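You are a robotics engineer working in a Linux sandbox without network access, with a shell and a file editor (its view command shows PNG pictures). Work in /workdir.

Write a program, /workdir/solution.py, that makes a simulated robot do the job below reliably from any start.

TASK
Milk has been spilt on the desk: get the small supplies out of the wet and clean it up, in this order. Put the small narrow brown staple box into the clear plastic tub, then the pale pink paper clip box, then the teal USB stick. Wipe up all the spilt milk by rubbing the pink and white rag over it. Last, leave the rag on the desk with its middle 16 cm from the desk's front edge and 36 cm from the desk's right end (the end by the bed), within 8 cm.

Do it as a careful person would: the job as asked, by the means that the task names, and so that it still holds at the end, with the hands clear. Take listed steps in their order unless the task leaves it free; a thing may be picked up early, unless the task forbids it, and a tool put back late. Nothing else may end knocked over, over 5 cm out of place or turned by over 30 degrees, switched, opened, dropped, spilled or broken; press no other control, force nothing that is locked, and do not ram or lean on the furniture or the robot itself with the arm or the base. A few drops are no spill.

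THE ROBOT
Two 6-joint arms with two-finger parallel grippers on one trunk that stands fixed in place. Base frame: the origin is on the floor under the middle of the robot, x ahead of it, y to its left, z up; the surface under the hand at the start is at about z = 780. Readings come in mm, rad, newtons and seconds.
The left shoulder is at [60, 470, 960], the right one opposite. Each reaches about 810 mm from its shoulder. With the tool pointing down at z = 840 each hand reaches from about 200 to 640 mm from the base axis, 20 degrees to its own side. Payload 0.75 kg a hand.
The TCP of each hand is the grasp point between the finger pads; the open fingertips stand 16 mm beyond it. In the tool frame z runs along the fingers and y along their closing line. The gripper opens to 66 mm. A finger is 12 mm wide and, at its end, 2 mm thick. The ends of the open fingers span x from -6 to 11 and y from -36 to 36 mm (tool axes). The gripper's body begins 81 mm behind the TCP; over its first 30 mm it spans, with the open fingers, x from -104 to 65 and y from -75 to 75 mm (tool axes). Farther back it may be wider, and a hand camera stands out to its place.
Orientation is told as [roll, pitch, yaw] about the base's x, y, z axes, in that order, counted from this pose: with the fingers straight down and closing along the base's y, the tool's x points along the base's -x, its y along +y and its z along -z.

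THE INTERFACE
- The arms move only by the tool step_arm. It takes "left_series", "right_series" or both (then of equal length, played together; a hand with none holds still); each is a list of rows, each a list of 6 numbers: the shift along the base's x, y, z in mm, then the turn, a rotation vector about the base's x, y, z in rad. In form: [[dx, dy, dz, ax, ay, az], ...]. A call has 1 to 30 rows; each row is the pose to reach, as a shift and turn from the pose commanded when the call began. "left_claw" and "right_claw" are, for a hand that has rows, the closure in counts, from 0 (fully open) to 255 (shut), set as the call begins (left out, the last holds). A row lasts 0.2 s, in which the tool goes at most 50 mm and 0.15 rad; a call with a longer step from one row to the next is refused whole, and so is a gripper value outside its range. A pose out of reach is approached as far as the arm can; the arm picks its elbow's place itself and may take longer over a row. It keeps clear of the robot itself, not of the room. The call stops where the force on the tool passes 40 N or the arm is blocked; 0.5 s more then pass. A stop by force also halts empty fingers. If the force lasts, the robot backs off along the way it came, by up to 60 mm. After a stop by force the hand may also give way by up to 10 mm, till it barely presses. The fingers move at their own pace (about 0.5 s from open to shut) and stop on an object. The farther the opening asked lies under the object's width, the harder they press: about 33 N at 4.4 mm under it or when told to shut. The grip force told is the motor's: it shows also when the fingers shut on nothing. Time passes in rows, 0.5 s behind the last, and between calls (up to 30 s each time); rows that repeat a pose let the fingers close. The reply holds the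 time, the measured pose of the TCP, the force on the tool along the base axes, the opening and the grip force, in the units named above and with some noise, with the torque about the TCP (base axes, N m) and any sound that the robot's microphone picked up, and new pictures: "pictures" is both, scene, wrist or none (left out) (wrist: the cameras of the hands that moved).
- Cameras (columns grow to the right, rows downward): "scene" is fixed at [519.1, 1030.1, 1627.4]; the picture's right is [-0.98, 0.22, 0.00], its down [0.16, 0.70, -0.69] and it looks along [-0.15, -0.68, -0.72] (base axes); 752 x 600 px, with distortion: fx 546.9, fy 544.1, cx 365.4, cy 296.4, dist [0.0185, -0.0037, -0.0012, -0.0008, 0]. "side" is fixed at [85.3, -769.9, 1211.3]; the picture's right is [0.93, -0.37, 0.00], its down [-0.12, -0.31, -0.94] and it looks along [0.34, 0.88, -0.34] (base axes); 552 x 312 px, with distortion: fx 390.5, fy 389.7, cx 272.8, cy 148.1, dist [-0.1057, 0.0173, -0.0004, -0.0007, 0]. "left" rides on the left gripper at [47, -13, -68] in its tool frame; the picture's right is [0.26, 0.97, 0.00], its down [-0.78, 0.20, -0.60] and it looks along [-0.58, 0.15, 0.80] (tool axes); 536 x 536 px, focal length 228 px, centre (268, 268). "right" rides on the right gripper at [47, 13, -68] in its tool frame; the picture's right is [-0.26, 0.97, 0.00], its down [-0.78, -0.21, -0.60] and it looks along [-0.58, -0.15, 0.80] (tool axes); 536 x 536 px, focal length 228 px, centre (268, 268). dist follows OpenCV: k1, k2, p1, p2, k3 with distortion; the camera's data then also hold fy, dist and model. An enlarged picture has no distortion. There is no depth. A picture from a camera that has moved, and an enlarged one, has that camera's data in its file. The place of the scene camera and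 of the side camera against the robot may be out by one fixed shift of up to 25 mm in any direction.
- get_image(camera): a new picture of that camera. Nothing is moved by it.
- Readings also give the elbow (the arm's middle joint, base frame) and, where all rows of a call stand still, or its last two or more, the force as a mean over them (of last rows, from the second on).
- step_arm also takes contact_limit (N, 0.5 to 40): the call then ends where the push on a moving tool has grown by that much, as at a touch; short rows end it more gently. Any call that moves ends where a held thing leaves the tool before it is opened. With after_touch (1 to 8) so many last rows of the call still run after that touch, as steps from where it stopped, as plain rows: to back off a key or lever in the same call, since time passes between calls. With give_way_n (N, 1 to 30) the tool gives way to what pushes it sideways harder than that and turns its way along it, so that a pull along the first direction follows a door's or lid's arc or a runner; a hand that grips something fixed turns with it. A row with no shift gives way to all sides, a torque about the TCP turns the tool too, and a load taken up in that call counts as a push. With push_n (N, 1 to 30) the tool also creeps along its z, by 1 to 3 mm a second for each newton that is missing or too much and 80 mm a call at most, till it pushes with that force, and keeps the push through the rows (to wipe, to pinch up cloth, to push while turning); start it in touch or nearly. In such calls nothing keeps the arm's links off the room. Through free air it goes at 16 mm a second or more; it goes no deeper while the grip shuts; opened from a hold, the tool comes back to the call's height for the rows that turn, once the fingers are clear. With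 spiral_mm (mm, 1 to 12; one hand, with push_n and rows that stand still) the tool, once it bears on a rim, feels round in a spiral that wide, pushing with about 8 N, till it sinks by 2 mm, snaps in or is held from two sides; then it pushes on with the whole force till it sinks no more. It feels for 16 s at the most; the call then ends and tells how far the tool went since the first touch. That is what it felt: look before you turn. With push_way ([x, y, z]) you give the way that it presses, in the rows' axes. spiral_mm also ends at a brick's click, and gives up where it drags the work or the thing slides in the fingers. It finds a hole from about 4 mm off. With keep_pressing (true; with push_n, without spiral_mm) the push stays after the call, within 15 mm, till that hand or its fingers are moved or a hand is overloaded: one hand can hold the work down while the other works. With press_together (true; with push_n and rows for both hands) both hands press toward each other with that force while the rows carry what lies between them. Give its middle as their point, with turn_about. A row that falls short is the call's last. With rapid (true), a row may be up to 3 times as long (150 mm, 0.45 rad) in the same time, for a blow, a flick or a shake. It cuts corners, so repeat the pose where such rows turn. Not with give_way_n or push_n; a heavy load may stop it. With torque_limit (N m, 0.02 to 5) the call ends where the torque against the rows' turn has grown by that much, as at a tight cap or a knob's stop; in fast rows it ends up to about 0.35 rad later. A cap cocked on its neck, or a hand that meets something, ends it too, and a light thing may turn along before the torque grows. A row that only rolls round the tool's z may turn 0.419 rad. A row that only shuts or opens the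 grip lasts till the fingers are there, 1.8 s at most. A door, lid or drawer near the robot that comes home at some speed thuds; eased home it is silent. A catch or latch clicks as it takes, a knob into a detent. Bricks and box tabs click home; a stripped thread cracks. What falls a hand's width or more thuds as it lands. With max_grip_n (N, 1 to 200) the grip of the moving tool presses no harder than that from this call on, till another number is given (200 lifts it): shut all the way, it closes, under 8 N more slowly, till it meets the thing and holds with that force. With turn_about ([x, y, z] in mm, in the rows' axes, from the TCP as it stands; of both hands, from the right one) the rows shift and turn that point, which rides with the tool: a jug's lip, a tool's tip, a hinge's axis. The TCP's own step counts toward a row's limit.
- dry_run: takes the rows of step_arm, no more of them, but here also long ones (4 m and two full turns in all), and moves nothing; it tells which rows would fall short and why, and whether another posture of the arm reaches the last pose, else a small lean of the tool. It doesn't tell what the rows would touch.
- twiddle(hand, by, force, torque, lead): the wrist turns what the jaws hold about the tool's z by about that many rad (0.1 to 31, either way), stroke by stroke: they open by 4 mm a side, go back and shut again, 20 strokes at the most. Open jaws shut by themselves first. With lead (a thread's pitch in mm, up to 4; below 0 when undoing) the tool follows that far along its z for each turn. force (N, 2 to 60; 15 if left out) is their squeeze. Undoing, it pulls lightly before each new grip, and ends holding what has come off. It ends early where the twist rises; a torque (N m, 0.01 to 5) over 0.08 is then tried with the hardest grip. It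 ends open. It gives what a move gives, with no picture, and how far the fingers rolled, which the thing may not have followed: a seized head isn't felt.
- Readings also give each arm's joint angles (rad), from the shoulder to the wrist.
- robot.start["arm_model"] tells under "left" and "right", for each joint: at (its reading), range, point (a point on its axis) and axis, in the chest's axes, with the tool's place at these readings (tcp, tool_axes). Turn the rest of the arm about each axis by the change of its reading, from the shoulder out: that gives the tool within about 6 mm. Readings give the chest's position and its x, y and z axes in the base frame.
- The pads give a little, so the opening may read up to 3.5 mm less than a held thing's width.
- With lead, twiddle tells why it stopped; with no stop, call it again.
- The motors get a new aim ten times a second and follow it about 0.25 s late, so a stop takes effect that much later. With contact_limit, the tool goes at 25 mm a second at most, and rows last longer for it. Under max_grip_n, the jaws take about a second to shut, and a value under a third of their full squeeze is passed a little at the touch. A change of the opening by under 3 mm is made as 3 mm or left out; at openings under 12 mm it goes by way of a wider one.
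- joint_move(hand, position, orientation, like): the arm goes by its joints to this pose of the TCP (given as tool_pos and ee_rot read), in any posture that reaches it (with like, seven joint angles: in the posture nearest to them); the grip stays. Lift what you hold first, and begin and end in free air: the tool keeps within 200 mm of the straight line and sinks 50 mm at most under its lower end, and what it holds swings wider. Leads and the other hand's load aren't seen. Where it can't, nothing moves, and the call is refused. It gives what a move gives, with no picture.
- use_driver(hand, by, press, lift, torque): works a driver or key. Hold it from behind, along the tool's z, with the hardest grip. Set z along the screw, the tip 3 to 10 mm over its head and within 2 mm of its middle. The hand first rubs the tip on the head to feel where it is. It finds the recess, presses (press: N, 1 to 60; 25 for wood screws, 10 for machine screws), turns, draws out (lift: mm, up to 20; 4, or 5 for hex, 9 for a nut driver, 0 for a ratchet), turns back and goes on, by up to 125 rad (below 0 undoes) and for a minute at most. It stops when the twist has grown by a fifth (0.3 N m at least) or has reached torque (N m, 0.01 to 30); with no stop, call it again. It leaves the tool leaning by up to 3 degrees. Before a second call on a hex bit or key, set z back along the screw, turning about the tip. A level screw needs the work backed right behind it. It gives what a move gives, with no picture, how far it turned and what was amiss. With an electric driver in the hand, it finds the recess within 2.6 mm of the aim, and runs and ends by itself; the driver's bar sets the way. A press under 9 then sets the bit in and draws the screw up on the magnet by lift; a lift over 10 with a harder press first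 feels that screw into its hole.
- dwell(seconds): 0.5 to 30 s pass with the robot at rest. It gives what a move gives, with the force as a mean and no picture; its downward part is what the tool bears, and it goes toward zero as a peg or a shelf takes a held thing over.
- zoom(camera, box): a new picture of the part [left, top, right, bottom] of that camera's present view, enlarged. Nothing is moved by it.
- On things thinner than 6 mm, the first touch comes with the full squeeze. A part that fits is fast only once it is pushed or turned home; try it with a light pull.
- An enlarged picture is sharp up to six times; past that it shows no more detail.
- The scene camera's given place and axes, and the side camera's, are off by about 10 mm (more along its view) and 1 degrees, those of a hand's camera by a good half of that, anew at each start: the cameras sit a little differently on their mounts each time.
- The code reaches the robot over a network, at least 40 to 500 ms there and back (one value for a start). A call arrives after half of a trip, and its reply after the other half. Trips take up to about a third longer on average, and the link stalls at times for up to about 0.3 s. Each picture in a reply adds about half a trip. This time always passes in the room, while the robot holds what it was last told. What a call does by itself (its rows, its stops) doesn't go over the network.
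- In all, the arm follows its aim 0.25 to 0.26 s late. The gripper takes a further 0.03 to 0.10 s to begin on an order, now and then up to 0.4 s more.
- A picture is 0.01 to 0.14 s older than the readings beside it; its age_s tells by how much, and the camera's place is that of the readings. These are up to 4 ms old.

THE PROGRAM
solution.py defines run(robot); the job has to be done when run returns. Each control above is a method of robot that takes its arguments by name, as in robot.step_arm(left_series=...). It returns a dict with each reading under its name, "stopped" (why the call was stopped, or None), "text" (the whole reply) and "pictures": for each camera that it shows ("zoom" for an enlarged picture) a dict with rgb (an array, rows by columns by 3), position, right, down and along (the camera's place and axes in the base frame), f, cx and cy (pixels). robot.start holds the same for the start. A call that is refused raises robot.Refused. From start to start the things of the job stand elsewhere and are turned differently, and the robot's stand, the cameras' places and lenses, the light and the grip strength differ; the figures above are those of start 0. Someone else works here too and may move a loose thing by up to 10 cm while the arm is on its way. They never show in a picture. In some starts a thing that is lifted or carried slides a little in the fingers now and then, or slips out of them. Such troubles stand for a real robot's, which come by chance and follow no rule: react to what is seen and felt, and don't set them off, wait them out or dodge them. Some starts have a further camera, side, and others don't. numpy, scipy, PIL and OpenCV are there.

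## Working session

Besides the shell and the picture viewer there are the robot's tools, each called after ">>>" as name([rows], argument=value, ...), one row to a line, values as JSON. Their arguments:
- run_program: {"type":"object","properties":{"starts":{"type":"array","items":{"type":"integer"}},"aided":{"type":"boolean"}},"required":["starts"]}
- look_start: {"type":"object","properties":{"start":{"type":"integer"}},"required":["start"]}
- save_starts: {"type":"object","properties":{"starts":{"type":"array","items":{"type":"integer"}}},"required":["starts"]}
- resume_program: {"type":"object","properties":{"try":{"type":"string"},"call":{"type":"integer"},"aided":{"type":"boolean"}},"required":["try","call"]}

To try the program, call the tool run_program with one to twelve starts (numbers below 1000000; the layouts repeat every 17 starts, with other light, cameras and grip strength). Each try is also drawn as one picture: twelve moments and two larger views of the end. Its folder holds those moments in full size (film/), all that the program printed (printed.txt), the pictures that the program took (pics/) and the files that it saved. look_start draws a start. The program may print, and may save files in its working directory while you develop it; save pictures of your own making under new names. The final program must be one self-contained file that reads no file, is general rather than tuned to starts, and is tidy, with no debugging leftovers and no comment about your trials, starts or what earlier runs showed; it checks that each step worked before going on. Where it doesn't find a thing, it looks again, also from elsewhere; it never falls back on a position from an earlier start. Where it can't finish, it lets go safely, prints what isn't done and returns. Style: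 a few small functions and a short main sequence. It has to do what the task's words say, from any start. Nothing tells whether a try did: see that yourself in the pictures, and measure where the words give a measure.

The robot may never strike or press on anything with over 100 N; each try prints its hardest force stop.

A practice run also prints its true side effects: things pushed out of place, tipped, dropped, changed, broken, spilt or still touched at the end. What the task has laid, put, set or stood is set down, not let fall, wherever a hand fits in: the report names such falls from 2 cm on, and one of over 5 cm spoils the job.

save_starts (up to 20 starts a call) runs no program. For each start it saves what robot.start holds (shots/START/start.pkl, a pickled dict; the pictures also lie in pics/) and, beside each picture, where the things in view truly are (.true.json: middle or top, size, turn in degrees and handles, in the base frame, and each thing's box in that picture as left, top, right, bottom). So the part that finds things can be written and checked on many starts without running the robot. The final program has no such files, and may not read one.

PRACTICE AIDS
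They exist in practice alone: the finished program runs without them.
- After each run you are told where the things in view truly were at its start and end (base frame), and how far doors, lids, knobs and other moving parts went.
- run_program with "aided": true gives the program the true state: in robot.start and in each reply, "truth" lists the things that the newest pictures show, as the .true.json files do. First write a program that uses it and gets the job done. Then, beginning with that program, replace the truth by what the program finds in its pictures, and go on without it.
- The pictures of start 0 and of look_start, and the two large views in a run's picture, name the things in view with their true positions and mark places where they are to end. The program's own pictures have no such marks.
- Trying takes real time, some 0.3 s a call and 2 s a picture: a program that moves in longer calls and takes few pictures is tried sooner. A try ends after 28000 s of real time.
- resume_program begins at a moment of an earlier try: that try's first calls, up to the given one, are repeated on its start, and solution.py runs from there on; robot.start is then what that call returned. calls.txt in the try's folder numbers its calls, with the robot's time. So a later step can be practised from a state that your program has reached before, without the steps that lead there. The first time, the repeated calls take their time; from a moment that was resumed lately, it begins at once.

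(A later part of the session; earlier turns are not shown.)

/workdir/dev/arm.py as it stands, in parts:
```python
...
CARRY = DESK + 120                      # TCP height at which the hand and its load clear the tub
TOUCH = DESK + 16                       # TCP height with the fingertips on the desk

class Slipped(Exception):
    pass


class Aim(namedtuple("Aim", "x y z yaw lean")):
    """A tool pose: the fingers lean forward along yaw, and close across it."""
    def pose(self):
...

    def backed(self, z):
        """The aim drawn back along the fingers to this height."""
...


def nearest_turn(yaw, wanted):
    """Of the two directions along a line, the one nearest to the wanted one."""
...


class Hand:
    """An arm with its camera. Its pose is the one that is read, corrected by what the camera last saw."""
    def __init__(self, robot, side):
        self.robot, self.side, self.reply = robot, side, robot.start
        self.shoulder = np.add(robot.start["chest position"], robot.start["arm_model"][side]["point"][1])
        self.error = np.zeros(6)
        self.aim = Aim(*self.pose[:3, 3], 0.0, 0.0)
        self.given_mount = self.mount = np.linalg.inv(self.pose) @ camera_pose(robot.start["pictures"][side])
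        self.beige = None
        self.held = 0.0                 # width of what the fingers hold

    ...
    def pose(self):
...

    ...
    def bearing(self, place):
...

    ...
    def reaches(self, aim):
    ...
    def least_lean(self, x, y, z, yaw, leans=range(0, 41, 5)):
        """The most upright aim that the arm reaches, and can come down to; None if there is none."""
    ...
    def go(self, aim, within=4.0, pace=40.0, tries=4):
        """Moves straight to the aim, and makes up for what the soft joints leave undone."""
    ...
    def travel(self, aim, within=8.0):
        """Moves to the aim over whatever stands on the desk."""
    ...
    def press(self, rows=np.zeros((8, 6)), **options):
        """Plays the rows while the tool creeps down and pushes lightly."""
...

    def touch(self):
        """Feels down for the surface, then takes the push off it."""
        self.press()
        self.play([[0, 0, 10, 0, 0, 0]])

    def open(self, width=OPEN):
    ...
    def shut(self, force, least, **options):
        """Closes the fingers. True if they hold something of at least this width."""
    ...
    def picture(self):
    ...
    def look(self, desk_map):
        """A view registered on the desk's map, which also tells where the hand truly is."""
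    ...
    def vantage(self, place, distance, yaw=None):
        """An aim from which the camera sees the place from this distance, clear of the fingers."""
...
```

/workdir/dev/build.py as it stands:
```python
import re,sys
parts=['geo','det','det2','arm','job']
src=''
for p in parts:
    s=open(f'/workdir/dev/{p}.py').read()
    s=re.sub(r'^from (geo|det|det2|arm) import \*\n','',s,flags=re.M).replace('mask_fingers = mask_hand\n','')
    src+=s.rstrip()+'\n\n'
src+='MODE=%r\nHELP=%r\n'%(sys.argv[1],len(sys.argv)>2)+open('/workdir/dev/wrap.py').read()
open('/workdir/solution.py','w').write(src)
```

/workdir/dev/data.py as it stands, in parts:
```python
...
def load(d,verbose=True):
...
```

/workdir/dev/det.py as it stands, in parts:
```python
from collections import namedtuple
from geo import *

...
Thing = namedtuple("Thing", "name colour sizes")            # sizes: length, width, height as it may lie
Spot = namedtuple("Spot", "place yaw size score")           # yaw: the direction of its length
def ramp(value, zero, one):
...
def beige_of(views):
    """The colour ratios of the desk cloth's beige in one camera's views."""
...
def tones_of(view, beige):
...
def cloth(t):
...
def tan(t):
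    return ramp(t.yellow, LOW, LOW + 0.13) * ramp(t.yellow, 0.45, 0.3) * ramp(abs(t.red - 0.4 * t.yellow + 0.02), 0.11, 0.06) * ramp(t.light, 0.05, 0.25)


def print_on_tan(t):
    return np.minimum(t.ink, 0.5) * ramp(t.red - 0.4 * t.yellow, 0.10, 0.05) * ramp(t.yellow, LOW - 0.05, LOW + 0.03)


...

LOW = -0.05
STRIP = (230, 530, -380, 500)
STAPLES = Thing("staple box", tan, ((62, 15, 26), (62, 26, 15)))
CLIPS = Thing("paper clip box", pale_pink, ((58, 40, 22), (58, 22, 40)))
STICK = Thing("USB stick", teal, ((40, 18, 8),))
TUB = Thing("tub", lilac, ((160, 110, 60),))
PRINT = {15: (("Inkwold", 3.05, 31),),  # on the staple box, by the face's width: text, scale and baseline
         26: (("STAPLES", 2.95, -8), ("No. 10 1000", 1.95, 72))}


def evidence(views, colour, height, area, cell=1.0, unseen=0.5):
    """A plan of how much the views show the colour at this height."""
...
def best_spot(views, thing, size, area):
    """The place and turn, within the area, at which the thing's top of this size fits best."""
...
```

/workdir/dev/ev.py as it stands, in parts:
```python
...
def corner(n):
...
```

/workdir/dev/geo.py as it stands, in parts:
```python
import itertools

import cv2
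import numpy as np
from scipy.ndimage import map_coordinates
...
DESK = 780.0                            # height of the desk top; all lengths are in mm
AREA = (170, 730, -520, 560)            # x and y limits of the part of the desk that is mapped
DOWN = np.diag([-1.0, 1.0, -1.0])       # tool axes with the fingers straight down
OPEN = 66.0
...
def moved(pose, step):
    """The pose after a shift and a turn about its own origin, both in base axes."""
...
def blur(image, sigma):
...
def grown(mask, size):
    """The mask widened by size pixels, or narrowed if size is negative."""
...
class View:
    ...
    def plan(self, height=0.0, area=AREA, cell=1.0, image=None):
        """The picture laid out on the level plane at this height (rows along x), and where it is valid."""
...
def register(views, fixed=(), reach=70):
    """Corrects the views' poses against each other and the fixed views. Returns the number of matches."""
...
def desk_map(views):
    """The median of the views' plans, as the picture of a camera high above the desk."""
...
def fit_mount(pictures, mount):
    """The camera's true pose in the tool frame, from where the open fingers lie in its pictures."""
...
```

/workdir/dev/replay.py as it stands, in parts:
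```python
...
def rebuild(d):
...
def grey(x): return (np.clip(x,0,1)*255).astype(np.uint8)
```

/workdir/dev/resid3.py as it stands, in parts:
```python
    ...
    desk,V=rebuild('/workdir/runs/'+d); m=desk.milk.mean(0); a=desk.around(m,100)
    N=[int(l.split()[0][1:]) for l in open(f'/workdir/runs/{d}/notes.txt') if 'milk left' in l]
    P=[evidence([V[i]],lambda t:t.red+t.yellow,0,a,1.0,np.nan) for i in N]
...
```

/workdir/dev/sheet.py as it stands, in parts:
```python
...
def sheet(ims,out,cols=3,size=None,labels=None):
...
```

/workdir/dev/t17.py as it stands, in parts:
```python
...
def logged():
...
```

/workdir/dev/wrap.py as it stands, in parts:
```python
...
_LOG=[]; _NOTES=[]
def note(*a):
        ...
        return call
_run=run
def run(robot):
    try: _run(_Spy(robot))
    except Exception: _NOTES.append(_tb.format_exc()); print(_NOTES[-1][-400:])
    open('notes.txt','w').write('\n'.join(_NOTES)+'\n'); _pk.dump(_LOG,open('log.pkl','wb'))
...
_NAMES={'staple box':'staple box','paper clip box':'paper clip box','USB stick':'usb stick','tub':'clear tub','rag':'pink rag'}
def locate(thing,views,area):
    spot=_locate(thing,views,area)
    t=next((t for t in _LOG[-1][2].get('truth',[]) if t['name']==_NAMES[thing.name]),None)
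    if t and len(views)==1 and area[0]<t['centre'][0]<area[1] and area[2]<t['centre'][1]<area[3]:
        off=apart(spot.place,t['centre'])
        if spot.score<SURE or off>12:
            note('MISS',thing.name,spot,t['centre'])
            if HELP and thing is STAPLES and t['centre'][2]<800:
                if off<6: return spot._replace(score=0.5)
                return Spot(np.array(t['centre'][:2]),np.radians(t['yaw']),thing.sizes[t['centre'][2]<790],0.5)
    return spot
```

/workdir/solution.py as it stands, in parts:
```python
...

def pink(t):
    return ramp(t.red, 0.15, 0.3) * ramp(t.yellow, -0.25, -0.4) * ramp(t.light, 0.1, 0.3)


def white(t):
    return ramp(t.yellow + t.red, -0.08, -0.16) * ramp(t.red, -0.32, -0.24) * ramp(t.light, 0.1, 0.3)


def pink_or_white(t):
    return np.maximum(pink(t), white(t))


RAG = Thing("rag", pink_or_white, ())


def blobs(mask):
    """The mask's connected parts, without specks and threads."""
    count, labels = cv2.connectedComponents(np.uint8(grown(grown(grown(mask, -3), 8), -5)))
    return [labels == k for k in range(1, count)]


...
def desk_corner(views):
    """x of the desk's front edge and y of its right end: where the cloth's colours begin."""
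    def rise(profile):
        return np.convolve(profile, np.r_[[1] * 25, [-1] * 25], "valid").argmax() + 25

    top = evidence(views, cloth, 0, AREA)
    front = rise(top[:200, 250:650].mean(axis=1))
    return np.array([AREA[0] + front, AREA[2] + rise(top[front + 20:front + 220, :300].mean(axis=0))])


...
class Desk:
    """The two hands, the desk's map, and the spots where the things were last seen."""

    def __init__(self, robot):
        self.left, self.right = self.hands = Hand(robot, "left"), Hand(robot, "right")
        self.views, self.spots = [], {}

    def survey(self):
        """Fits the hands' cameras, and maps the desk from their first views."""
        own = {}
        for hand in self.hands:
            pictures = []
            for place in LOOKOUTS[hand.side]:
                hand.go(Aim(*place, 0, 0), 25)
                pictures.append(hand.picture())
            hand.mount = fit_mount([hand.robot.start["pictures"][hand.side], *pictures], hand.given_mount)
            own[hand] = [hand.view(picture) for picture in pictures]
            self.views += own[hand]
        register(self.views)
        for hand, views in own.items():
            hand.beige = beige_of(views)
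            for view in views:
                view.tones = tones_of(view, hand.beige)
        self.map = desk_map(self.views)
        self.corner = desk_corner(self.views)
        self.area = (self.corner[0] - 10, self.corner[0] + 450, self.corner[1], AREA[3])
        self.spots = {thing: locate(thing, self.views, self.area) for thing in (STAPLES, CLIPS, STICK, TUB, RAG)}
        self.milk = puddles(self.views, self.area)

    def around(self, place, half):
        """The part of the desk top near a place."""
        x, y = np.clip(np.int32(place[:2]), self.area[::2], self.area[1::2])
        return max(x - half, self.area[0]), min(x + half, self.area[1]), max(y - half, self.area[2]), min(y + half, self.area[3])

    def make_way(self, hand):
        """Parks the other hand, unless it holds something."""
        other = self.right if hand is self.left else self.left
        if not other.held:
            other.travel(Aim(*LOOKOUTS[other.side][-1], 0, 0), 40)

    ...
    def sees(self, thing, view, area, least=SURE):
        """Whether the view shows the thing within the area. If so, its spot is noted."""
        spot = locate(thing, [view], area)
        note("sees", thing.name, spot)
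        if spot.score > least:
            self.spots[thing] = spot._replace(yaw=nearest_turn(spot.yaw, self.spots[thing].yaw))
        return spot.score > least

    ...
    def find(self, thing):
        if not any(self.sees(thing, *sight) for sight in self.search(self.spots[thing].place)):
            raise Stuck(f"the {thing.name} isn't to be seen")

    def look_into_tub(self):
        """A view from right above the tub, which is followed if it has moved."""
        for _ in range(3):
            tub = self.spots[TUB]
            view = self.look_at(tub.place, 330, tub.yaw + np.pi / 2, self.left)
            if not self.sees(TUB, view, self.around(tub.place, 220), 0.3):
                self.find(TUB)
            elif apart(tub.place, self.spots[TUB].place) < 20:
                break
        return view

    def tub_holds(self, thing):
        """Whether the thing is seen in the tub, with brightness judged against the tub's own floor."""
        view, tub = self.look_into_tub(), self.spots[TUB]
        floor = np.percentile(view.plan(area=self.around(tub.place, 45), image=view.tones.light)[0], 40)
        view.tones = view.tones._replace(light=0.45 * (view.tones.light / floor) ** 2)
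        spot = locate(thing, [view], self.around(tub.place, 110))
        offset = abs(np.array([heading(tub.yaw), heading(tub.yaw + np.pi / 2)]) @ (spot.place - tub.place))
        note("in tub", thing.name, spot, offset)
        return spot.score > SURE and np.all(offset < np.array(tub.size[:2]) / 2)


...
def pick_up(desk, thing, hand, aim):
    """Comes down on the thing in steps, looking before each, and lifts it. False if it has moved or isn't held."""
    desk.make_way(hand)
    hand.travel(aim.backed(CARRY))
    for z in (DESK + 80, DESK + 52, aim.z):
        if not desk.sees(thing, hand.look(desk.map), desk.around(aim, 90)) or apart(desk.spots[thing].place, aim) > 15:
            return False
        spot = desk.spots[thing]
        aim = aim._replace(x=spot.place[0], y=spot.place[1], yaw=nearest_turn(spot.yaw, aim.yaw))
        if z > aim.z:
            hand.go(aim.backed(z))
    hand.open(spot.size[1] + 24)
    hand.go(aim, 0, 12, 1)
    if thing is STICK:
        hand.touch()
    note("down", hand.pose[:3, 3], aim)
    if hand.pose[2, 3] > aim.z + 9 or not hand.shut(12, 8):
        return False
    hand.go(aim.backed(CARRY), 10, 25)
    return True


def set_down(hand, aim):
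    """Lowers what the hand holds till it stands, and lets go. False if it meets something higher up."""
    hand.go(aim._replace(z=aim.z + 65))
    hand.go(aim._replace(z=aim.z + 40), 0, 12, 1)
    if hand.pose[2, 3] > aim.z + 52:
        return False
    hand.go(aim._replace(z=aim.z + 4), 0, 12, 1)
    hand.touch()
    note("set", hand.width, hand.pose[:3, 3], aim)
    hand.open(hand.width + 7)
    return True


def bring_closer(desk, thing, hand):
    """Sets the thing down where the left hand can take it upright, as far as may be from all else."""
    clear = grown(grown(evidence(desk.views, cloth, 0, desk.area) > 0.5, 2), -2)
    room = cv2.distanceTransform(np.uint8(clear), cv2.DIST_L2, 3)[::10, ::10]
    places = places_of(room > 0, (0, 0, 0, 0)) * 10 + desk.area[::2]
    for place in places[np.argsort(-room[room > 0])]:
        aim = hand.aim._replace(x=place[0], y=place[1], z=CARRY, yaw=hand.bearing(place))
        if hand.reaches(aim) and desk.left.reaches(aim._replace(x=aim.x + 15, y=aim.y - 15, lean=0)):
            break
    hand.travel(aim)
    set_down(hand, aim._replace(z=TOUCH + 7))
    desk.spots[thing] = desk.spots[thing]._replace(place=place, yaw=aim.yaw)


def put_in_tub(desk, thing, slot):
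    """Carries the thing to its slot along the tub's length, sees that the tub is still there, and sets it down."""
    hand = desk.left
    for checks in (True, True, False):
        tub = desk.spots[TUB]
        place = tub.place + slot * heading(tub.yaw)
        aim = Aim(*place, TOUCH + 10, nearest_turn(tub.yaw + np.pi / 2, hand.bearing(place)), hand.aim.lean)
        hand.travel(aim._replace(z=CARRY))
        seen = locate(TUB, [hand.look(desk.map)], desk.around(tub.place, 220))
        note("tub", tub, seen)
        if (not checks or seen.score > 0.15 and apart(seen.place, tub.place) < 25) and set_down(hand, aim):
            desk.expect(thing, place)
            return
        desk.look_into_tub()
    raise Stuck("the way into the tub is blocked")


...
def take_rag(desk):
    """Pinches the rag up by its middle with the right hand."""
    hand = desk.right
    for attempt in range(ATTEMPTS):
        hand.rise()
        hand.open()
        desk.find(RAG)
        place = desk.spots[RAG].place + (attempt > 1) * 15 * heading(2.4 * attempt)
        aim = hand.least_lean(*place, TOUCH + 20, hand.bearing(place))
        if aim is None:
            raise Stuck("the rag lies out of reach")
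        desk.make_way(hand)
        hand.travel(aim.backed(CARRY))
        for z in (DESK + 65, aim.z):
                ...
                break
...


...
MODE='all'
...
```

```bash
cd /workdir/dev; cp job.py job_v2.py; cat > det2.py <<'E'
from det import *

def blobs(mask):
    """The mask's connected parts, without specks and threads."""
    count, labels = cv2.connectedComponents(np.uint8(grown(grown(grown(mask, -3), 8), -5)))
    return [labels == k for k in range(1, count)]


def patch_spot(patch, area, score):
    places = np.argwhere(patch) + area[::2] if patch.any() else np.array([area[::2]])
    return Spot(places.mean(axis=0), 0.0, np.ptp(places, axis=0), min(score, 1))


def rag_spot(views, area):
    """The pink and white patch that holds the most pink."""
    pinks = grown(evidence(views, pink, 10, area) > 0.5, -1)
    patches = blobs((evidence(views, RAG.colour, 10, area) > 0.5) & grown(pinks, 60))
    patch = max(patches, key=lambda blob: pinks[blob].sum(), default=pinks)
    return patch_spot(patch, area, min(pinks[patch].sum() / 200, patch.sum() / 6000))


def milk_spot(views, area):
    """The largest smooth white patch that the desk cloth surrounds."""
    clothed = evidence(views, cloth, 0, area) > 0.5
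    patches = [blob for blob in blobs(evidence(views, MILK.colour, 0, area) > 0.5)
               if clothed[grown(blob, 20) & ~grown(blob, 12)].mean() > 0.75]
    patch = max(patches, key=np.sum, default=np.zeros_like(clothed))
    return patch_spot(patch, area, patch.sum() / 2000)


def locate(thing, views, area):
    if not thing.sizes:
        return rag_spot(views, area) if thing is RAG else milk_spot(views, area)
    return max((best_spot(views, thing, size, area) for size in thing.sizes), key=lambda spot: spot.score)


def desk_corner(views):
    """x of the desk's front edge and y of its right end: where the cloth's colours begin."""
    def rise(profile):
        return np.convolve(profile, np.r_[[1] * 25, [-1] * 25], "valid").argmax() + 25

    top = evidence(views, cloth, 0, AREA)
    front = rise(top[:200, 250:650].mean(axis=1))
    return np.array([AREA[0] + front, AREA[2] + rise(top[front + 20:front + 220, :300].mean(axis=0))])
E
python3 - <<'E'
s=open('det.py').read()
s=s.replace('''LOW = -0.05
STRIP = (230, 530, -380, 500)
''','''def pink(t):
    return ramp(t.red, 0.15, 0.3) * ramp(t.yellow, -0.25, -0.4) * ramp(t.light, 0.1, 0.3)


def white(t):
    return ramp(t.yellow + t.red, -0.08, -0.16) * ramp(t.red, -0.32, -0.24) * ramp(t.light, 0.1, 0.3)


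def pink_or_white(t):
    return np.maximum(pink(t), white(t))


def milky(t):
    return white(t) * ramp(t.red, -0.05, -0.09) * ramp(t.light, 0.3, 0.5) * ramp(blur(t.ink, 3), 0.03, 0.015)


''').replace('''TUB = Thing("tub", lilac, ((160, 110, 60),))
''','''TUB = Thing("tub", lilac, ((160, 110, 60),))
RAG = Thing("rag", pink_or_white, ())
MILK = Thing("milk", milky, ())
''').replace('ramp(t.yellow, LOW, LOW + 0.13) * ramp(t.yellow, 0.45, 0.3) * ramp(abs(t.red - 0.4 * t.yellow + 0.02), 0.11, 0.06) * ramp(t.light, 0.05, 0.25)',
'''(ramp(t.yellow, -0.05, 0.08) * ramp(t.yellow, 0.45, 0.3)
            * ramp(abs(t.red - 0.4 * t.yellow + 0.02), 0.11, 0.06) * ramp(t.light, 0.05, 0.25))''').replace('LOW - 0.05, LOW + 0.03','-0.10, -0.02')
open('det.py','w').write(s)
s=open('geo.py').read()
s=s.replace('''AREA = (170, 730, -520, 560)            # x and y limits of the part of the desk that is mapped
''','''AREA = (170, 730, -520, 640)            # x and y limits of the part of the desk that is mapped
STRIP = (230, 530, -380, 500)           # the part of it that is mostly bare cloth
''')
open('geo.py','w').write(s)
E
cat > job.py <<'E'
from arm import *

# ---------------------------------------------------------------- what is known of the desk

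LOOKOUTS = {"left": ((300, 130, 1070), (440, 170, 1050), (430, 370, 1070), (300, 380, 1070)),
            "right": ((300, -130, 1070), (440, -130, 1050), (500, -330, 1050), (300, -350, 1070))}
SURE = 0.42                             # least score at which a thing counts as seen
ATTEMPTS = 12


class Stuck(Exception):
    """The job can't go on."""


def heading(yaw):
    return np.array([np.cos(yaw), np.sin(yaw)])


def apart(one, other):
    return np.hypot(one[0] - other[0], one[1] - other[1])


class Desk:
    """The two hands, the desk's map, and the spots where the things were last seen."""

    def __init__(self, robot):
        self.left, self.right = self.hands = Hand(robot, "left"), Hand(robot, "right")
        self.views, self.spots = [], {}
        self.map = self.corner = self.area = None

    def survey(self):
        """Fits the hands' cameras, and maps the desk from their first views."""
        own = {}
        for hand in self.hands:
            pictures = []
            for place in LOOKOUTS[hand.side]:
                hand.go(Aim(*place, 0, 0), 25)
                pictures.append(hand.picture())
            hand.mount = fit_mount([hand.robot.start["pictures"][hand.side], *pictures], hand.given_mount)
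            own[hand] = [hand.view(picture) for picture in pictures]
            self.views += own[hand]
        register(self.views)
        for hand, views in own.items():
            hand.beige = beige_of(views)
            for view in views:
                view.tones = tones_of(view, hand.beige)
        self.map = desk_map(self.views)
        self.corner = desk_corner(self.views)
        self.area = (self.corner[0] - 10, self.corner[0] + 450, self.corner[1], AREA[3])
        self.spots = {thing: locate(thing, self.views, self.area) for thing in (STAPLES, CLIPS, STICK, TUB, RAG, MILK)}
        note("spots", *self.spots.values(), self.corner)

    def around(self, place, half):
        """The part of the desk top near a place."""
        middle = np.clip(np.int32(place[:2]), self.area[::2], self.area[1::2])
        (x0, y0), (x1, y1) = np.clip([middle - half, middle + half], self.area[::2], self.area[1::2])
        return x0, x1, y0, y1

    def make_way(self, hand):
        """Parks the other hand, unless it holds something."""
        other = self.right if hand is self.left else self.left
        if not other.held:
            other.travel(Aim(*LOOKOUTS[other.side][-1], 0, 0), 40)

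    def look_at(self, place, distance=360, yaw=None, hand=None):
        hand = hand or min(self.hands, key=lambda hand: apart(place, hand.shoulder))
        self.make_way(hand)
        hand.travel(hand.vantage(place, distance, yaw), 20)
        return hand.look(self.map)

    def sees(self, thing, view, area, least=SURE):
        """Whether the view shows the thing within the area. If so, its spot is noted."""
        spot = locate(thing, [view], area)
        note("sees", thing.name, spot)
        if spot.score > least:
            self.spots[thing] = spot._replace(yaw=nearest_turn(spot.yaw, self.spots[thing].yaw))
        return spot.score > least

    def expect(self, thing, place):
        self.spots[thing] = self.spots[thing]._replace(place=np.array(place[:2]))

    def search(self, thing):
        """Looks where the thing was, then over the whole desk from near to far. Gives the place looked at last."""
        last = self.spots[thing].place
        others = [self.corner + (x, y) for x in (80, 200, 320) for y in range(130, 1000, 200)]
        for place in (last, *sorted(others, key=lambda other: apart(other, last))):
            if self.sees(thing, self.look_at(place), self.around(place, 190)):
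                return place
        raise Stuck(f"the {thing.name} isn't to be seen")

    def find(self, thing):
        """Searches till the thing is seen from right above."""
        for _ in range(3):
            if apart(self.search(thing), self.spots[thing].place) < 40:
                break
        return self.spots[thing]

    def look_into_tub(self):
        """A view from right above the tub, which is followed if it has moved."""
        for _ in range(3):
            tub = self.spots[TUB]
            view = self.look_at(tub.place, 330, tub.yaw + np.pi / 2, self.left)
            if not self.sees(TUB, view, self.around(tub.place, 220), 0.3):
                self.search(TUB)
            elif apart(tub.place, self.spots[TUB].place) < 20:
                break
        return view

    def tub_holds(self, thing):
        """Whether the thing is seen in the tub, with brightness judged against the tub's own floor."""
        view, tub = self.look_into_tub(), self.spots[TUB]
        floor = np.percentile(view.plan(area=self.around(tub.place, 45), image=view.tones.light)[0], 40)
        view.tones = view.tones._replace(light=0.45 * (view.tones.light / floor) ** 2)
        spot = locate(thing, [view], self.around(tub.place, 110))
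        offset = abs(np.array([heading(tub.yaw), heading(tub.yaw + np.pi / 2)]) @ (spot.place - tub.place))
        note("in tub", thing.name, spot, offset)
        return spot.score > SURE and np.all(offset < np.array(tub.size[:2]) / 2)


# ---------------------------------------------------------------- the supplies

UPRIGHT = (0, 5, 10, 15)                # leans, in degrees, at which the hand fits into the tub


def plan_grasp(desk, spot):
    """A hand, its aim, and whether that grasp serves for the tub or only to bring the thing closer."""
    z = TOUCH + (9 if spot.size[2] > 12 else 4)
    for hand, leans in ((desk.left, UPRIGHT), (desk.right, (20, 25, 30)),
                        (desk.left, (20, 25, 30, 35, 40, 45)), (desk.right, (35, 40, 45))):
        aim = hand.least_lean(*spot.place, z, nearest_turn(spot.yaw, hand.bearing(spot.place)), leans)
        if aim:
            return hand, aim, leans is UPRIGHT
    raise Stuck("it lies out of reach")


def pick_up(desk, thing, hand, aim):
    """Comes down on the thing in steps, looking before each, and lifts it. False if it has moved or isn't held."""
    desk.make_way(hand)
    hand.travel(aim.backed(CARRY))
    for z in (DESK + 80, DESK + 52, aim.z):
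        if not desk.sees(thing, hand.look(desk.map), desk.around(aim, 90), 0.3) or apart(desk.spots[thing].place, aim) > 15:
            return False
        spot = desk.spots[thing]
        aim = aim._replace(x=spot.place[0], y=spot.place[1], yaw=nearest_turn(spot.yaw, aim.yaw))
        if z > aim.z:
            hand.go(aim.backed(z))
    hand.open(spot.size[1] + 24)
    hand.go(aim, 0, 12, 1)
    if thing is STICK:
        hand.touch()
    note("down", hand.pose[:3, 3], aim)
    if hand.pose[2, 3] > aim.z + 9 or not hand.shut(12, 8):
        return False
    hand.go(aim.backed(CARRY), 10, 25)
    return True


def set_down(hand, aim):
    """Lowers what the hand holds till it stands, and lets go. False if it meets something higher up."""
    hand.go(aim._replace(z=aim.z + 65))
    hand.go(aim._replace(z=aim.z + 40), 0, 12, 1)
    if hand.pose[2, 3] > aim.z + 52:
        return False
    hand.go(aim._replace(z=aim.z + 4), 0, 12, 1)
    hand.touch()
    note("set", hand.width, hand.pose[:3, 3], aim)
    hand.open(hand.width + 7)
    return True


def bring_closer(desk, thing, hand):
    """Sets the thing down where the left hand can take it upright, as far as may be from all else."""
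    bare = grown(grown(evidence(desk.views, cloth, 0, desk.area) > 0.5, 2), -2)
    room = cv2.distanceTransform(np.uint8(bare), cv2.DIST_L2, 3)[::10, ::10]
    for place in (np.argwhere(room > 0) * 10 + desk.area[::2])[np.argsort(-room[room > 0])]:
        aim = Aim(*place, CARRY, hand.bearing(place), hand.aim.lean)
        if aim.y < desk.left.shoulder[1] and hand.reaches(aim) and desk.left.reaches(Aim(aim.x + 15, aim.y - 15, CARRY, 0, 0)):
            break
    hand.travel(aim)
    if not set_down(hand, aim._replace(z=TOUCH + 7)):
        raise Stuck("there is no room to set it down")
    desk.expect(thing, place)


def put_in_tub(desk, thing, slot):
    """Carries the thing to its slot along the tub's length, sees that the tub is still there, and sets it down."""
    hand = desk.left
    for checks in (True, True, False):
        tub = desk.spots[TUB]
        place = tub.place + slot * heading(tub.yaw)
        aim = Aim(*place, TOUCH + 10, nearest_turn(tub.yaw + np.pi / 2, hand.bearing(place)), hand.aim.lean)
        hand.travel(aim._replace(z=CARRY))
        seen = locate(TUB, [hand.look(desk.map)], desk.around(tub.place, 220))
        note("tub", tub, seen)
        if (not checks or seen.score > 0.15 and apart(seen.place, tub.place) < 25) and set_down(hand, aim):
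            desk.expect(thing, place)
            return
        desk.look_into_tub()
    raise Stuck("the way into the tub is blocked")


def stow(desk, thing, slot):
    """Gets the thing into the tub, taking it anew wherever it has been moved or has slipped to."""
    for _ in range(ATTEMPTS):
        if desk.spots[thing].score < SURE:
            desk.find(thing)
        hand, aim, direct = plan_grasp(desk, desk.spots[thing])
        try:
            if pick_up(desk, thing, hand, aim):
                put_in_tub(desk, thing, slot) if direct else bring_closer(desk, thing, hand)
        except Slipped:
            note("SLIP", hand.pose[:3, 3])
            desk.expect(thing, hand.pose[:3, 3])
        hand.rise()
        hand.open()
        if apart(desk.spots[thing].place, desk.spots[TUB].place) < 160 and desk.tub_holds(thing):
            return
        desk.find(thing)
    raise Stuck("it doesn't stay in the hand")


# ---------------------------------------------------------------- the rag

HANG = DESK + 175                       # TCP height at which the rag hangs clear of the desk
RAG_GOAL = (160, 360)                   # from the desk's front edge and from its right end
PASSES = 5


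def pinch(desk, hand, place):
    """Comes down on the rag, looking that it still lies there, and pinches it. False if the fingers stay empty."""
    aim = hand.least_lean(*place, TOUCH + 20, hand.bearing(place))
    if aim is None:
        raise Stuck("the rag lies out of reach")
    desk.make_way(hand)
    hand.travel(aim.backed(CARRY))
    for z in (DESK + 65, aim.z):
        under = evidence([hand.look(desk.map)], RAG.colour, 15, desk.around(aim, 30)).mean()
        note("under", under)
        if under < 0.55:
            return False
        hand.go(aim.backed(z), 6)
    hand.press()
    hand.press()
    note("pinch", hand.pose[:3, 3], aim)
    return hand.shut(200, 0.8, push_n=5, push_way=[0, 0, -1])


def with_rag(desk, work, *arguments):
    """Does the work with the rag in the right hand, taking it up anew whenever it isn't held."""
    hand = desk.right
    for attempt in range(ATTEMPTS):
        try:
            if hand.held or pinch(desk, hand, desk.find(RAG).place + (attempt > 2) * 15 * heading(2.4 * attempt)):
                hand.rise(HANG)
                return work(desk, *arguments)
        except Slipped:
            note("SLIP", hand.pose[:3, 3])
            desk.expect(RAG, hand.pose[:3, 3])
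        hand.open()
        hand.rise(HANG)
    raise Stuck("the rag doesn't stay in the hand")


def lower_rag(desk, place, farthest):
    """Brings the rag down on the place, with a lean that also reaches the farthest one."""
    hand = desk.right
    aim = hand.least_lean(*farthest, TOUCH, hand.bearing(place))
    if aim is None:
        raise Stuck("the place for the rag is out of reach")
    aim = aim._replace(x=place[0], y=place[1], z=TOUCH + 15)
    desk.make_way(hand)
    hand.travel(aim._replace(z=HANG), 15)
    hand.go(aim, 8, 25)
    hand.press()


def rub(desk, milk, yaw, widen):
    """Rubs to and fro along yaw over the milk's spot, then holds the rag aside. Gives a view of the spot."""
    hand, radius = desk.right, max(milk.size) / 2
    lines = np.linspace(-radius - widen, radius + widen, int((radius + widen) / 9) + 2)
    ends = [milk.place + (-1) ** k * (radius + 30) * heading(yaw) + line * heading(yaw + np.pi / 2)
            for k, line in enumerate(lines)]
    lower_rag(desk, ends[0], max(ends, key=lambda end: apart(end, hand.shoulder)))
    for end in ends[1:]:
        hand.slide(end)
    hand.rise(HANG)
    hand.travel(Aim(milk.place[0], desk.corner[1] + 80, HANG, 0, 0), 20)
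    return desk.look_at(milk.place, 400, hand=desk.left)


def wipe(desk):
    """Rubs crosswise by turns, till no milk is seen and a pass no longer takes a film off the cloth."""
    milk, before = desk.find(MILK), None
    area = desk.around(milk.place, 100)
    for turn in range(PASSES):
        view = with_rag(desk, rub, milk, turn * np.pi / 2, 15 * min(turn, 1))
        wet = locate(MILK, [view], area).score > 0
        after = evidence([view], lambda tones: tones.red + tones.yellow, 0, area, unseen=np.nan)
        if turn:
            change = blur(np.nan_to_num(after - before - np.nanmedian(after - before)), 3)
            note("milk left", wet, np.sum(abs(change) > 0.04), abs(change).max())
            if not wet and np.sum(abs(change) > 0.04) < 300:
                return
        else:
            note("milk left", wet)
        before = after
    if wet:
        raise Stuck("milk is left")


def lay_rag(desk, place):
    lower_rag(desk, place, place)
    desk.right.open()
    desk.right.rise(HANG)
    desk.expect(RAG, place)


def leave_rag(desk):
    goal = desk.corner + RAG_GOAL
    for _ in range(4):
        with_rag(desk, lay_rag, goal)
        if apart(desk.find(RAG).place, goal) < 50:
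            note("rag off", desk.spots[RAG].place - goal)
            return
    raise Stuck("it comes to lie beside its place")


# ---------------------------------------------------------------- the job

def let_go(hand):
    """Lowers what the hand holds onto whatever is under it, and lifts the hand clear."""
    with suppress(Slipped):
        if hand.held:
            hand.go(hand.aim._replace(z=TOUCH + 15), 0, 12, 1)
            hand.touch()
            hand.open(hand.width + 12)
    hand.rise(HANG)


STEPS = (("look over the desk", Desk.survey),
         ("put the staple box into the tub", lambda desk: stow(desk, STAPLES, -42)),
         ("put the paper clip box into the tub", lambda desk: stow(desk, CLIPS, -3)),
         ("put the USB stick into the tub", lambda desk: stow(desk, STICK, 40)),
         ("wipe up the milk", wipe),
         ("leave the rag in its place", leave_rag))


def run(robot):
    desk = Desk(robot)
    for done, (name, step) in enumerate(STEPS):
        try:
            step(desk)
        except (Stuck, robot.Refused) as trouble:
            print(f"Could not {name}: {trouble}. Not done:", "; ".join(rest for rest, _ in STEPS[done:]))
            break
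    for hand in desk.hands:
        let_go(hand)
E
python3 - <<'E'
s=open('arm.py').read()
s=s.replace('''    def touch(self):''','''    def slide(self, place):
        """Slides to the place, pushing lightly on the desk."""
        step = np.r_[place - self.pose[:2, 3], 0, 0, 0, 0]
        self.aim = self.aim._replace(x=place[0], y=place[1])
        self.press(np.linspace(0, step, int(np.linalg.norm(step) / 22) + 2)[1:])

    def touch(self):''').replace('''class Slipped(Exception):
    pass''','''class Slipped(Exception):
    """What the hand held has left it."""''')
open('arm.py','w').write(s)
s=open('geo.py').read()
s=s.replace('import itertools\n','import itertools\nfrom collections import namedtuple\nfrom contextlib import suppress\n',1)
open('geo.py','w').write(s)
s=open('det.py').read()
s=s.replace('from collections import namedtuple\n','')
open('det.py','w').write(s)
s=open('wrap.py').read()
s=s.replace("t=next((t for t in _LOG[-1][2].get('truth',[]) if t['name']==_NAMES[thing.name]),None)","t=next((t for t in _LOG[-1][2].get('truth',[]) if t['name']==_NAMES.get(thing.name)),None)")
s=s.replace("if spot.score<SURE or off>12:","if thing is not TUB and (spot.score<SURE or off>12):")
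s=s.replace("_run=run\n","_run=run\nif MODE=='supplies': STEPS=STEPS[:4]\nif MODE=='rag': STEPS=STEPS[:1]+STEPS[4:]\n")
open('wrap.py','w').write(s)
E
cat > t26.py <<'E'
from t17 import *
import glob
for f in sorted(glob.glob('/workdir/runs/01[34]*'))+sorted(glob.glob('/workdir/runs/007*')):
    desk,V=rebuild(f); T={}
    for n,k,o in pickle.load(open(f+'/log.pkl','rb'))[:18]: T.update({t['name']:t['centre'] for t in o.get('truth',[])})
    print(f[14:],desk.corner,' '.join('%s %.2f %s'%(t.name[:5],s.score,np.int32(s.place-T[n][:2])) for (t,s),n in zip(desk.spots.items(),('staple box','paper clip box','usb stick','clear tub','pink rag'))),'milk',np.int32(desk.spots[MILK].place-desk.corner),desk.spots[MILK].size,
      [int(b.sum()) for b in blobs(evidence(desk.views,milky,0,desk.area)>0.5)])
    for i,v in V.items():
        for th in(RAG,MILK):
            p=desk.spots[th].place
            if apart(p,v.pose[:3,3])<110 and v.pose[2,3]>1050:
                s=locate(th,[v],desk.around(p,190)); print('   ',i,th.name,np.int32(s.place-p),s.size,'%.2f'%s.score)
E
time python3 t26.py
```

```text
Traceback (most recent call last):
  File "/workdir/dev/t26.py", line 5, in <module>
    for n,k,o in pickle.load(open(f+'/log.pkl','rb'))[:18]: T.update({t['name']:t['centre'] for t in o.get('truth',[])})
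                                                                                ~^^^^^^^^^^
KeyError: 'centre'

real	0m13.866s
user	0m14.747s
sys	0m0.308s
```

```bash
cd /workdir/dev; sed -i "s/t\['centre'\] for t in o.get/t.get('centre') for t in o.get/" t26.py; time python3 t26.py
```

```text
013_start1 [ 226 -377] stapl 0.77 [0 1] paper 0.69 [0 2] USB s 0.84 [1 8] tub 0.58 [3 0] rag 1.00 [-7  6] milk [173 229] [111 121] [9946, 624, 14824, 55, 1016, 976]
    28 milk [ -6 -14] [139 150] 1.00
013_start10 [ 225 -425] stapl 0.75 [0 2] paper 0.71 [0 1] USB s 0.83 [0 8] tub 0.69 [1 2] rag 1.00 [-5  7] milk [174 226] [102 116] [75, 69, 8507, 43, 291, 43, 751, 145, 5136, 488, 15886, 1812, 684, 1452, 714]
013_start14 [ 263 -327] stapl 0.74 [-2  1] paper 0.72 [-3  0] USB s 0.79 [-1  8] tub 0.62 [ 0 -3] rag 1.00 [-8  7] milk [184 228] [111 121] [9955, 190, 30, 94, 3723, 4072, 13334, 72, 117, 29, 29, 242]
013_start6 [ 225 -378] stapl 0.84 [1 0] paper 0.72 [0 2] USB s 0.86 [1 8] tub 0.55 [4 1] rag 1.00 [-3  1] milk [175 227] [112 120] [9940, 113, 638, 14664, 815, 826]
    26 milk [-185 -189] [0 0] 0.00
014_start0 [ 225 -428] stapl 0.77 [ 0 -2] paper 0.70 [ 0 -1] USB s 0.83 [0 4] tub 0.70 [ 1 -2] rag 1.00 [-7  3] milk [173 225] [101 115] [8353, 170, 341, 1031, 15380, 196, 112, 1727, 240, 1323, 440]
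    126 rag [ 6 -2] [154 156] 1.00
    180 milk [-183 -189] [0 0] 0.00
014_start14 [ 263 -327] stapl 0.74 [-2  1] paper 0.72 [-3  0] USB s 0.79 [-1  8] tub 0.62 [ 0 -3] rag 1.00 [-8  7] milk [184 228] [111 121] [9958, 178, 43, 4850, 3684, 13308, 375]
007_start3 [ 225 -376] stapl 0.79 [1 1] paper 0.75 [1 2] USB s 0.82 [1 8] tub 0.67 [ 3 -1] rag 1.00 [-7  5] milk [173 227] [ 99 115] [8166, 98, 151, 122, 234, 901, 78, 15546, 257, 570, 388, 156, 1, 1251, 71, 1270, 68, 15]
007_start5 [ 224 -384] stapl 0.80 [ 0 -4] paper 0.74 [-1 -3] USB s 0.84 [0 2] tub 0.62 [ 1 -2] rag 1.00 [-5  0] milk [175 228] [112 122] [29, 10042, 143, 352, 10981, 56, 42, 131, 880, 892]
    27 milk [-185 -189] [0 0] 0.00
real	2m3.461s
user	2m5.780s
sys	0m1.682s
```

```bash
cd /workdir/dev; cat > t27.py <<'E'
from t17 import *
ims=[];lb=[];T=[];Fa=[]
for v in logged():
    if v.name.startswith('008') or v.pose[2,3]<1050: continue
    a=tuple(np.int32([v.area[0],v.area[1],max(v.area[2],v.pose[1,3]-250),min(v.area[3],v.pose[1,3]+250)]))
    c=evidence([v],cloth,0,a); m=evidence([v],milky,0,a)
    for b in blobs(m>0.5):
        if b.sum()<400: continue
        p=np.argwhere(b).mean(0)+a[::2]-v.corner; ring=grown(b,20)&~grown(b,12)
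        (T if apart(p,(178,228))<70 else Fa).append((round(float(c[ring].mean()),2),round(float((c[ring]>0.5).mean()),2),int(b.sum()),v.name,np.int32(p).tolist()))
    if v.name in('013_1:28','013_6:26','007_5:27','013_10:s4'):
        a=tuple(np.int32([v.corner[0]+50,v.corner[0]+330,v.corner[1]+90,v.corner[1]+370])); f,ok=v.plan(0,a)
        ims+=[(f*ok[...,None])[...,::-1].clip(0,255).astype(np.uint8),grey(evidence([v],milky,0,a))]; lb+=[v.name,'']
print(*sorted(T)[:6],sep='\n'); print(); print(*sorted(Fa)[-8:],sep='\n')
sheet(ims,'/workdir/view/a.png',4,(300,300),lb)
E
python3 t27.py
```

```text
(0.75, 0.5, 2982, '013_14:s0', [154, 223])
(0.76, 0.51, 2347, '013_14:s7', [157, 211])
(0.77, 0.54, 1290, '007_5:s6', [214, 209])
(0.77, 0.56, 3182, '007_5:27', [203, 250])
(0.78, 0.55, 2554, '013_6:s6', [209, 214])
(0.78, 0.57, 3175, '007_5:s0', [168, 256])

(0.63, 0.63, 2995, '013_6:104', [405, 503])
(0.64, 0.64, 2955, '013_6:78', [405, 503])
(0.65, 0.41, 2006, '013_10:s1', [411, 516])
(0.66, 0.66, 2433, '013_6:132', [404, 506])
(0.67, 0.42, 1689, '013_10:100', [415, 515])
(0.68, 0.43, 1191, '013_10:70', [422, 516])
(0.68, 0.8, 1585, '013_10:70', [164, 399])
(0.73, 0.72, 1690, '013_10:s0', [165, 398])
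```

View /workdir/view/a.png

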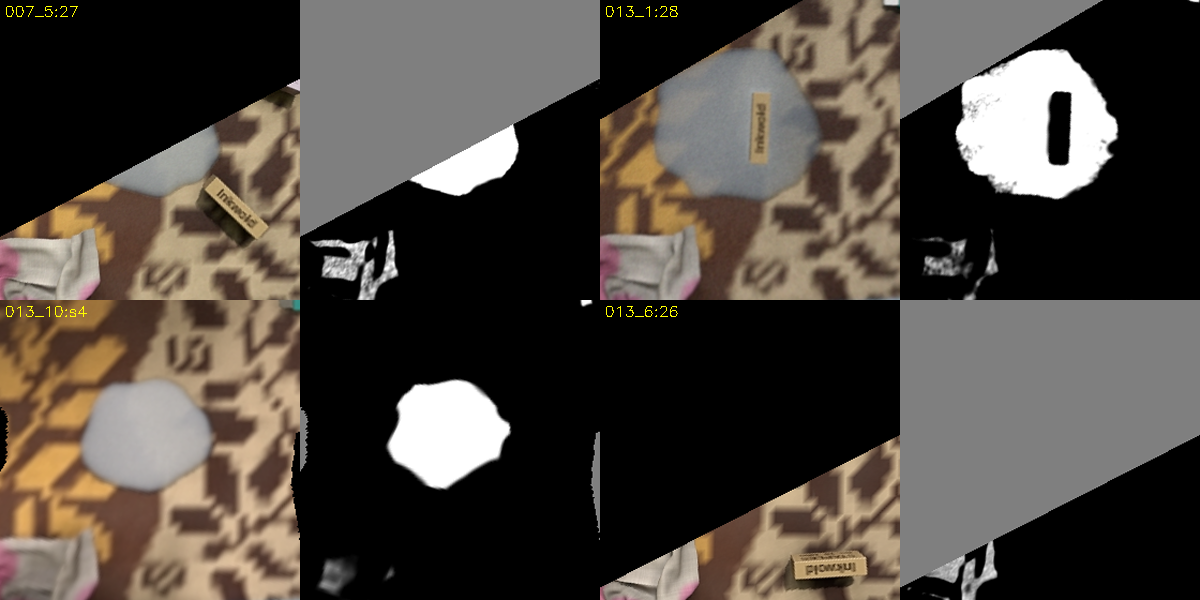

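```bash
cd /workdir/dev; python3 - <<'E'
s=open('det2.py').read()
s=s.replace("clothed = evidence(views, cloth, 0, area) > 0.5","clothed = evidence(views, cloth, 0, area)").replace(".mean() > 0.75]",".mean() > 0.72]").replace("default=np.zeros_like(clothed))","default=np.zeros(clothed.shape, bool))")
open('det2.py','w').write(s)
E
cd ..; python3 dev/build.py all; python3 -c "import solution"; python3 -m pyflakes solution.py 2>&1 | head
```

```text
python3.13: No module named pyflakes
```

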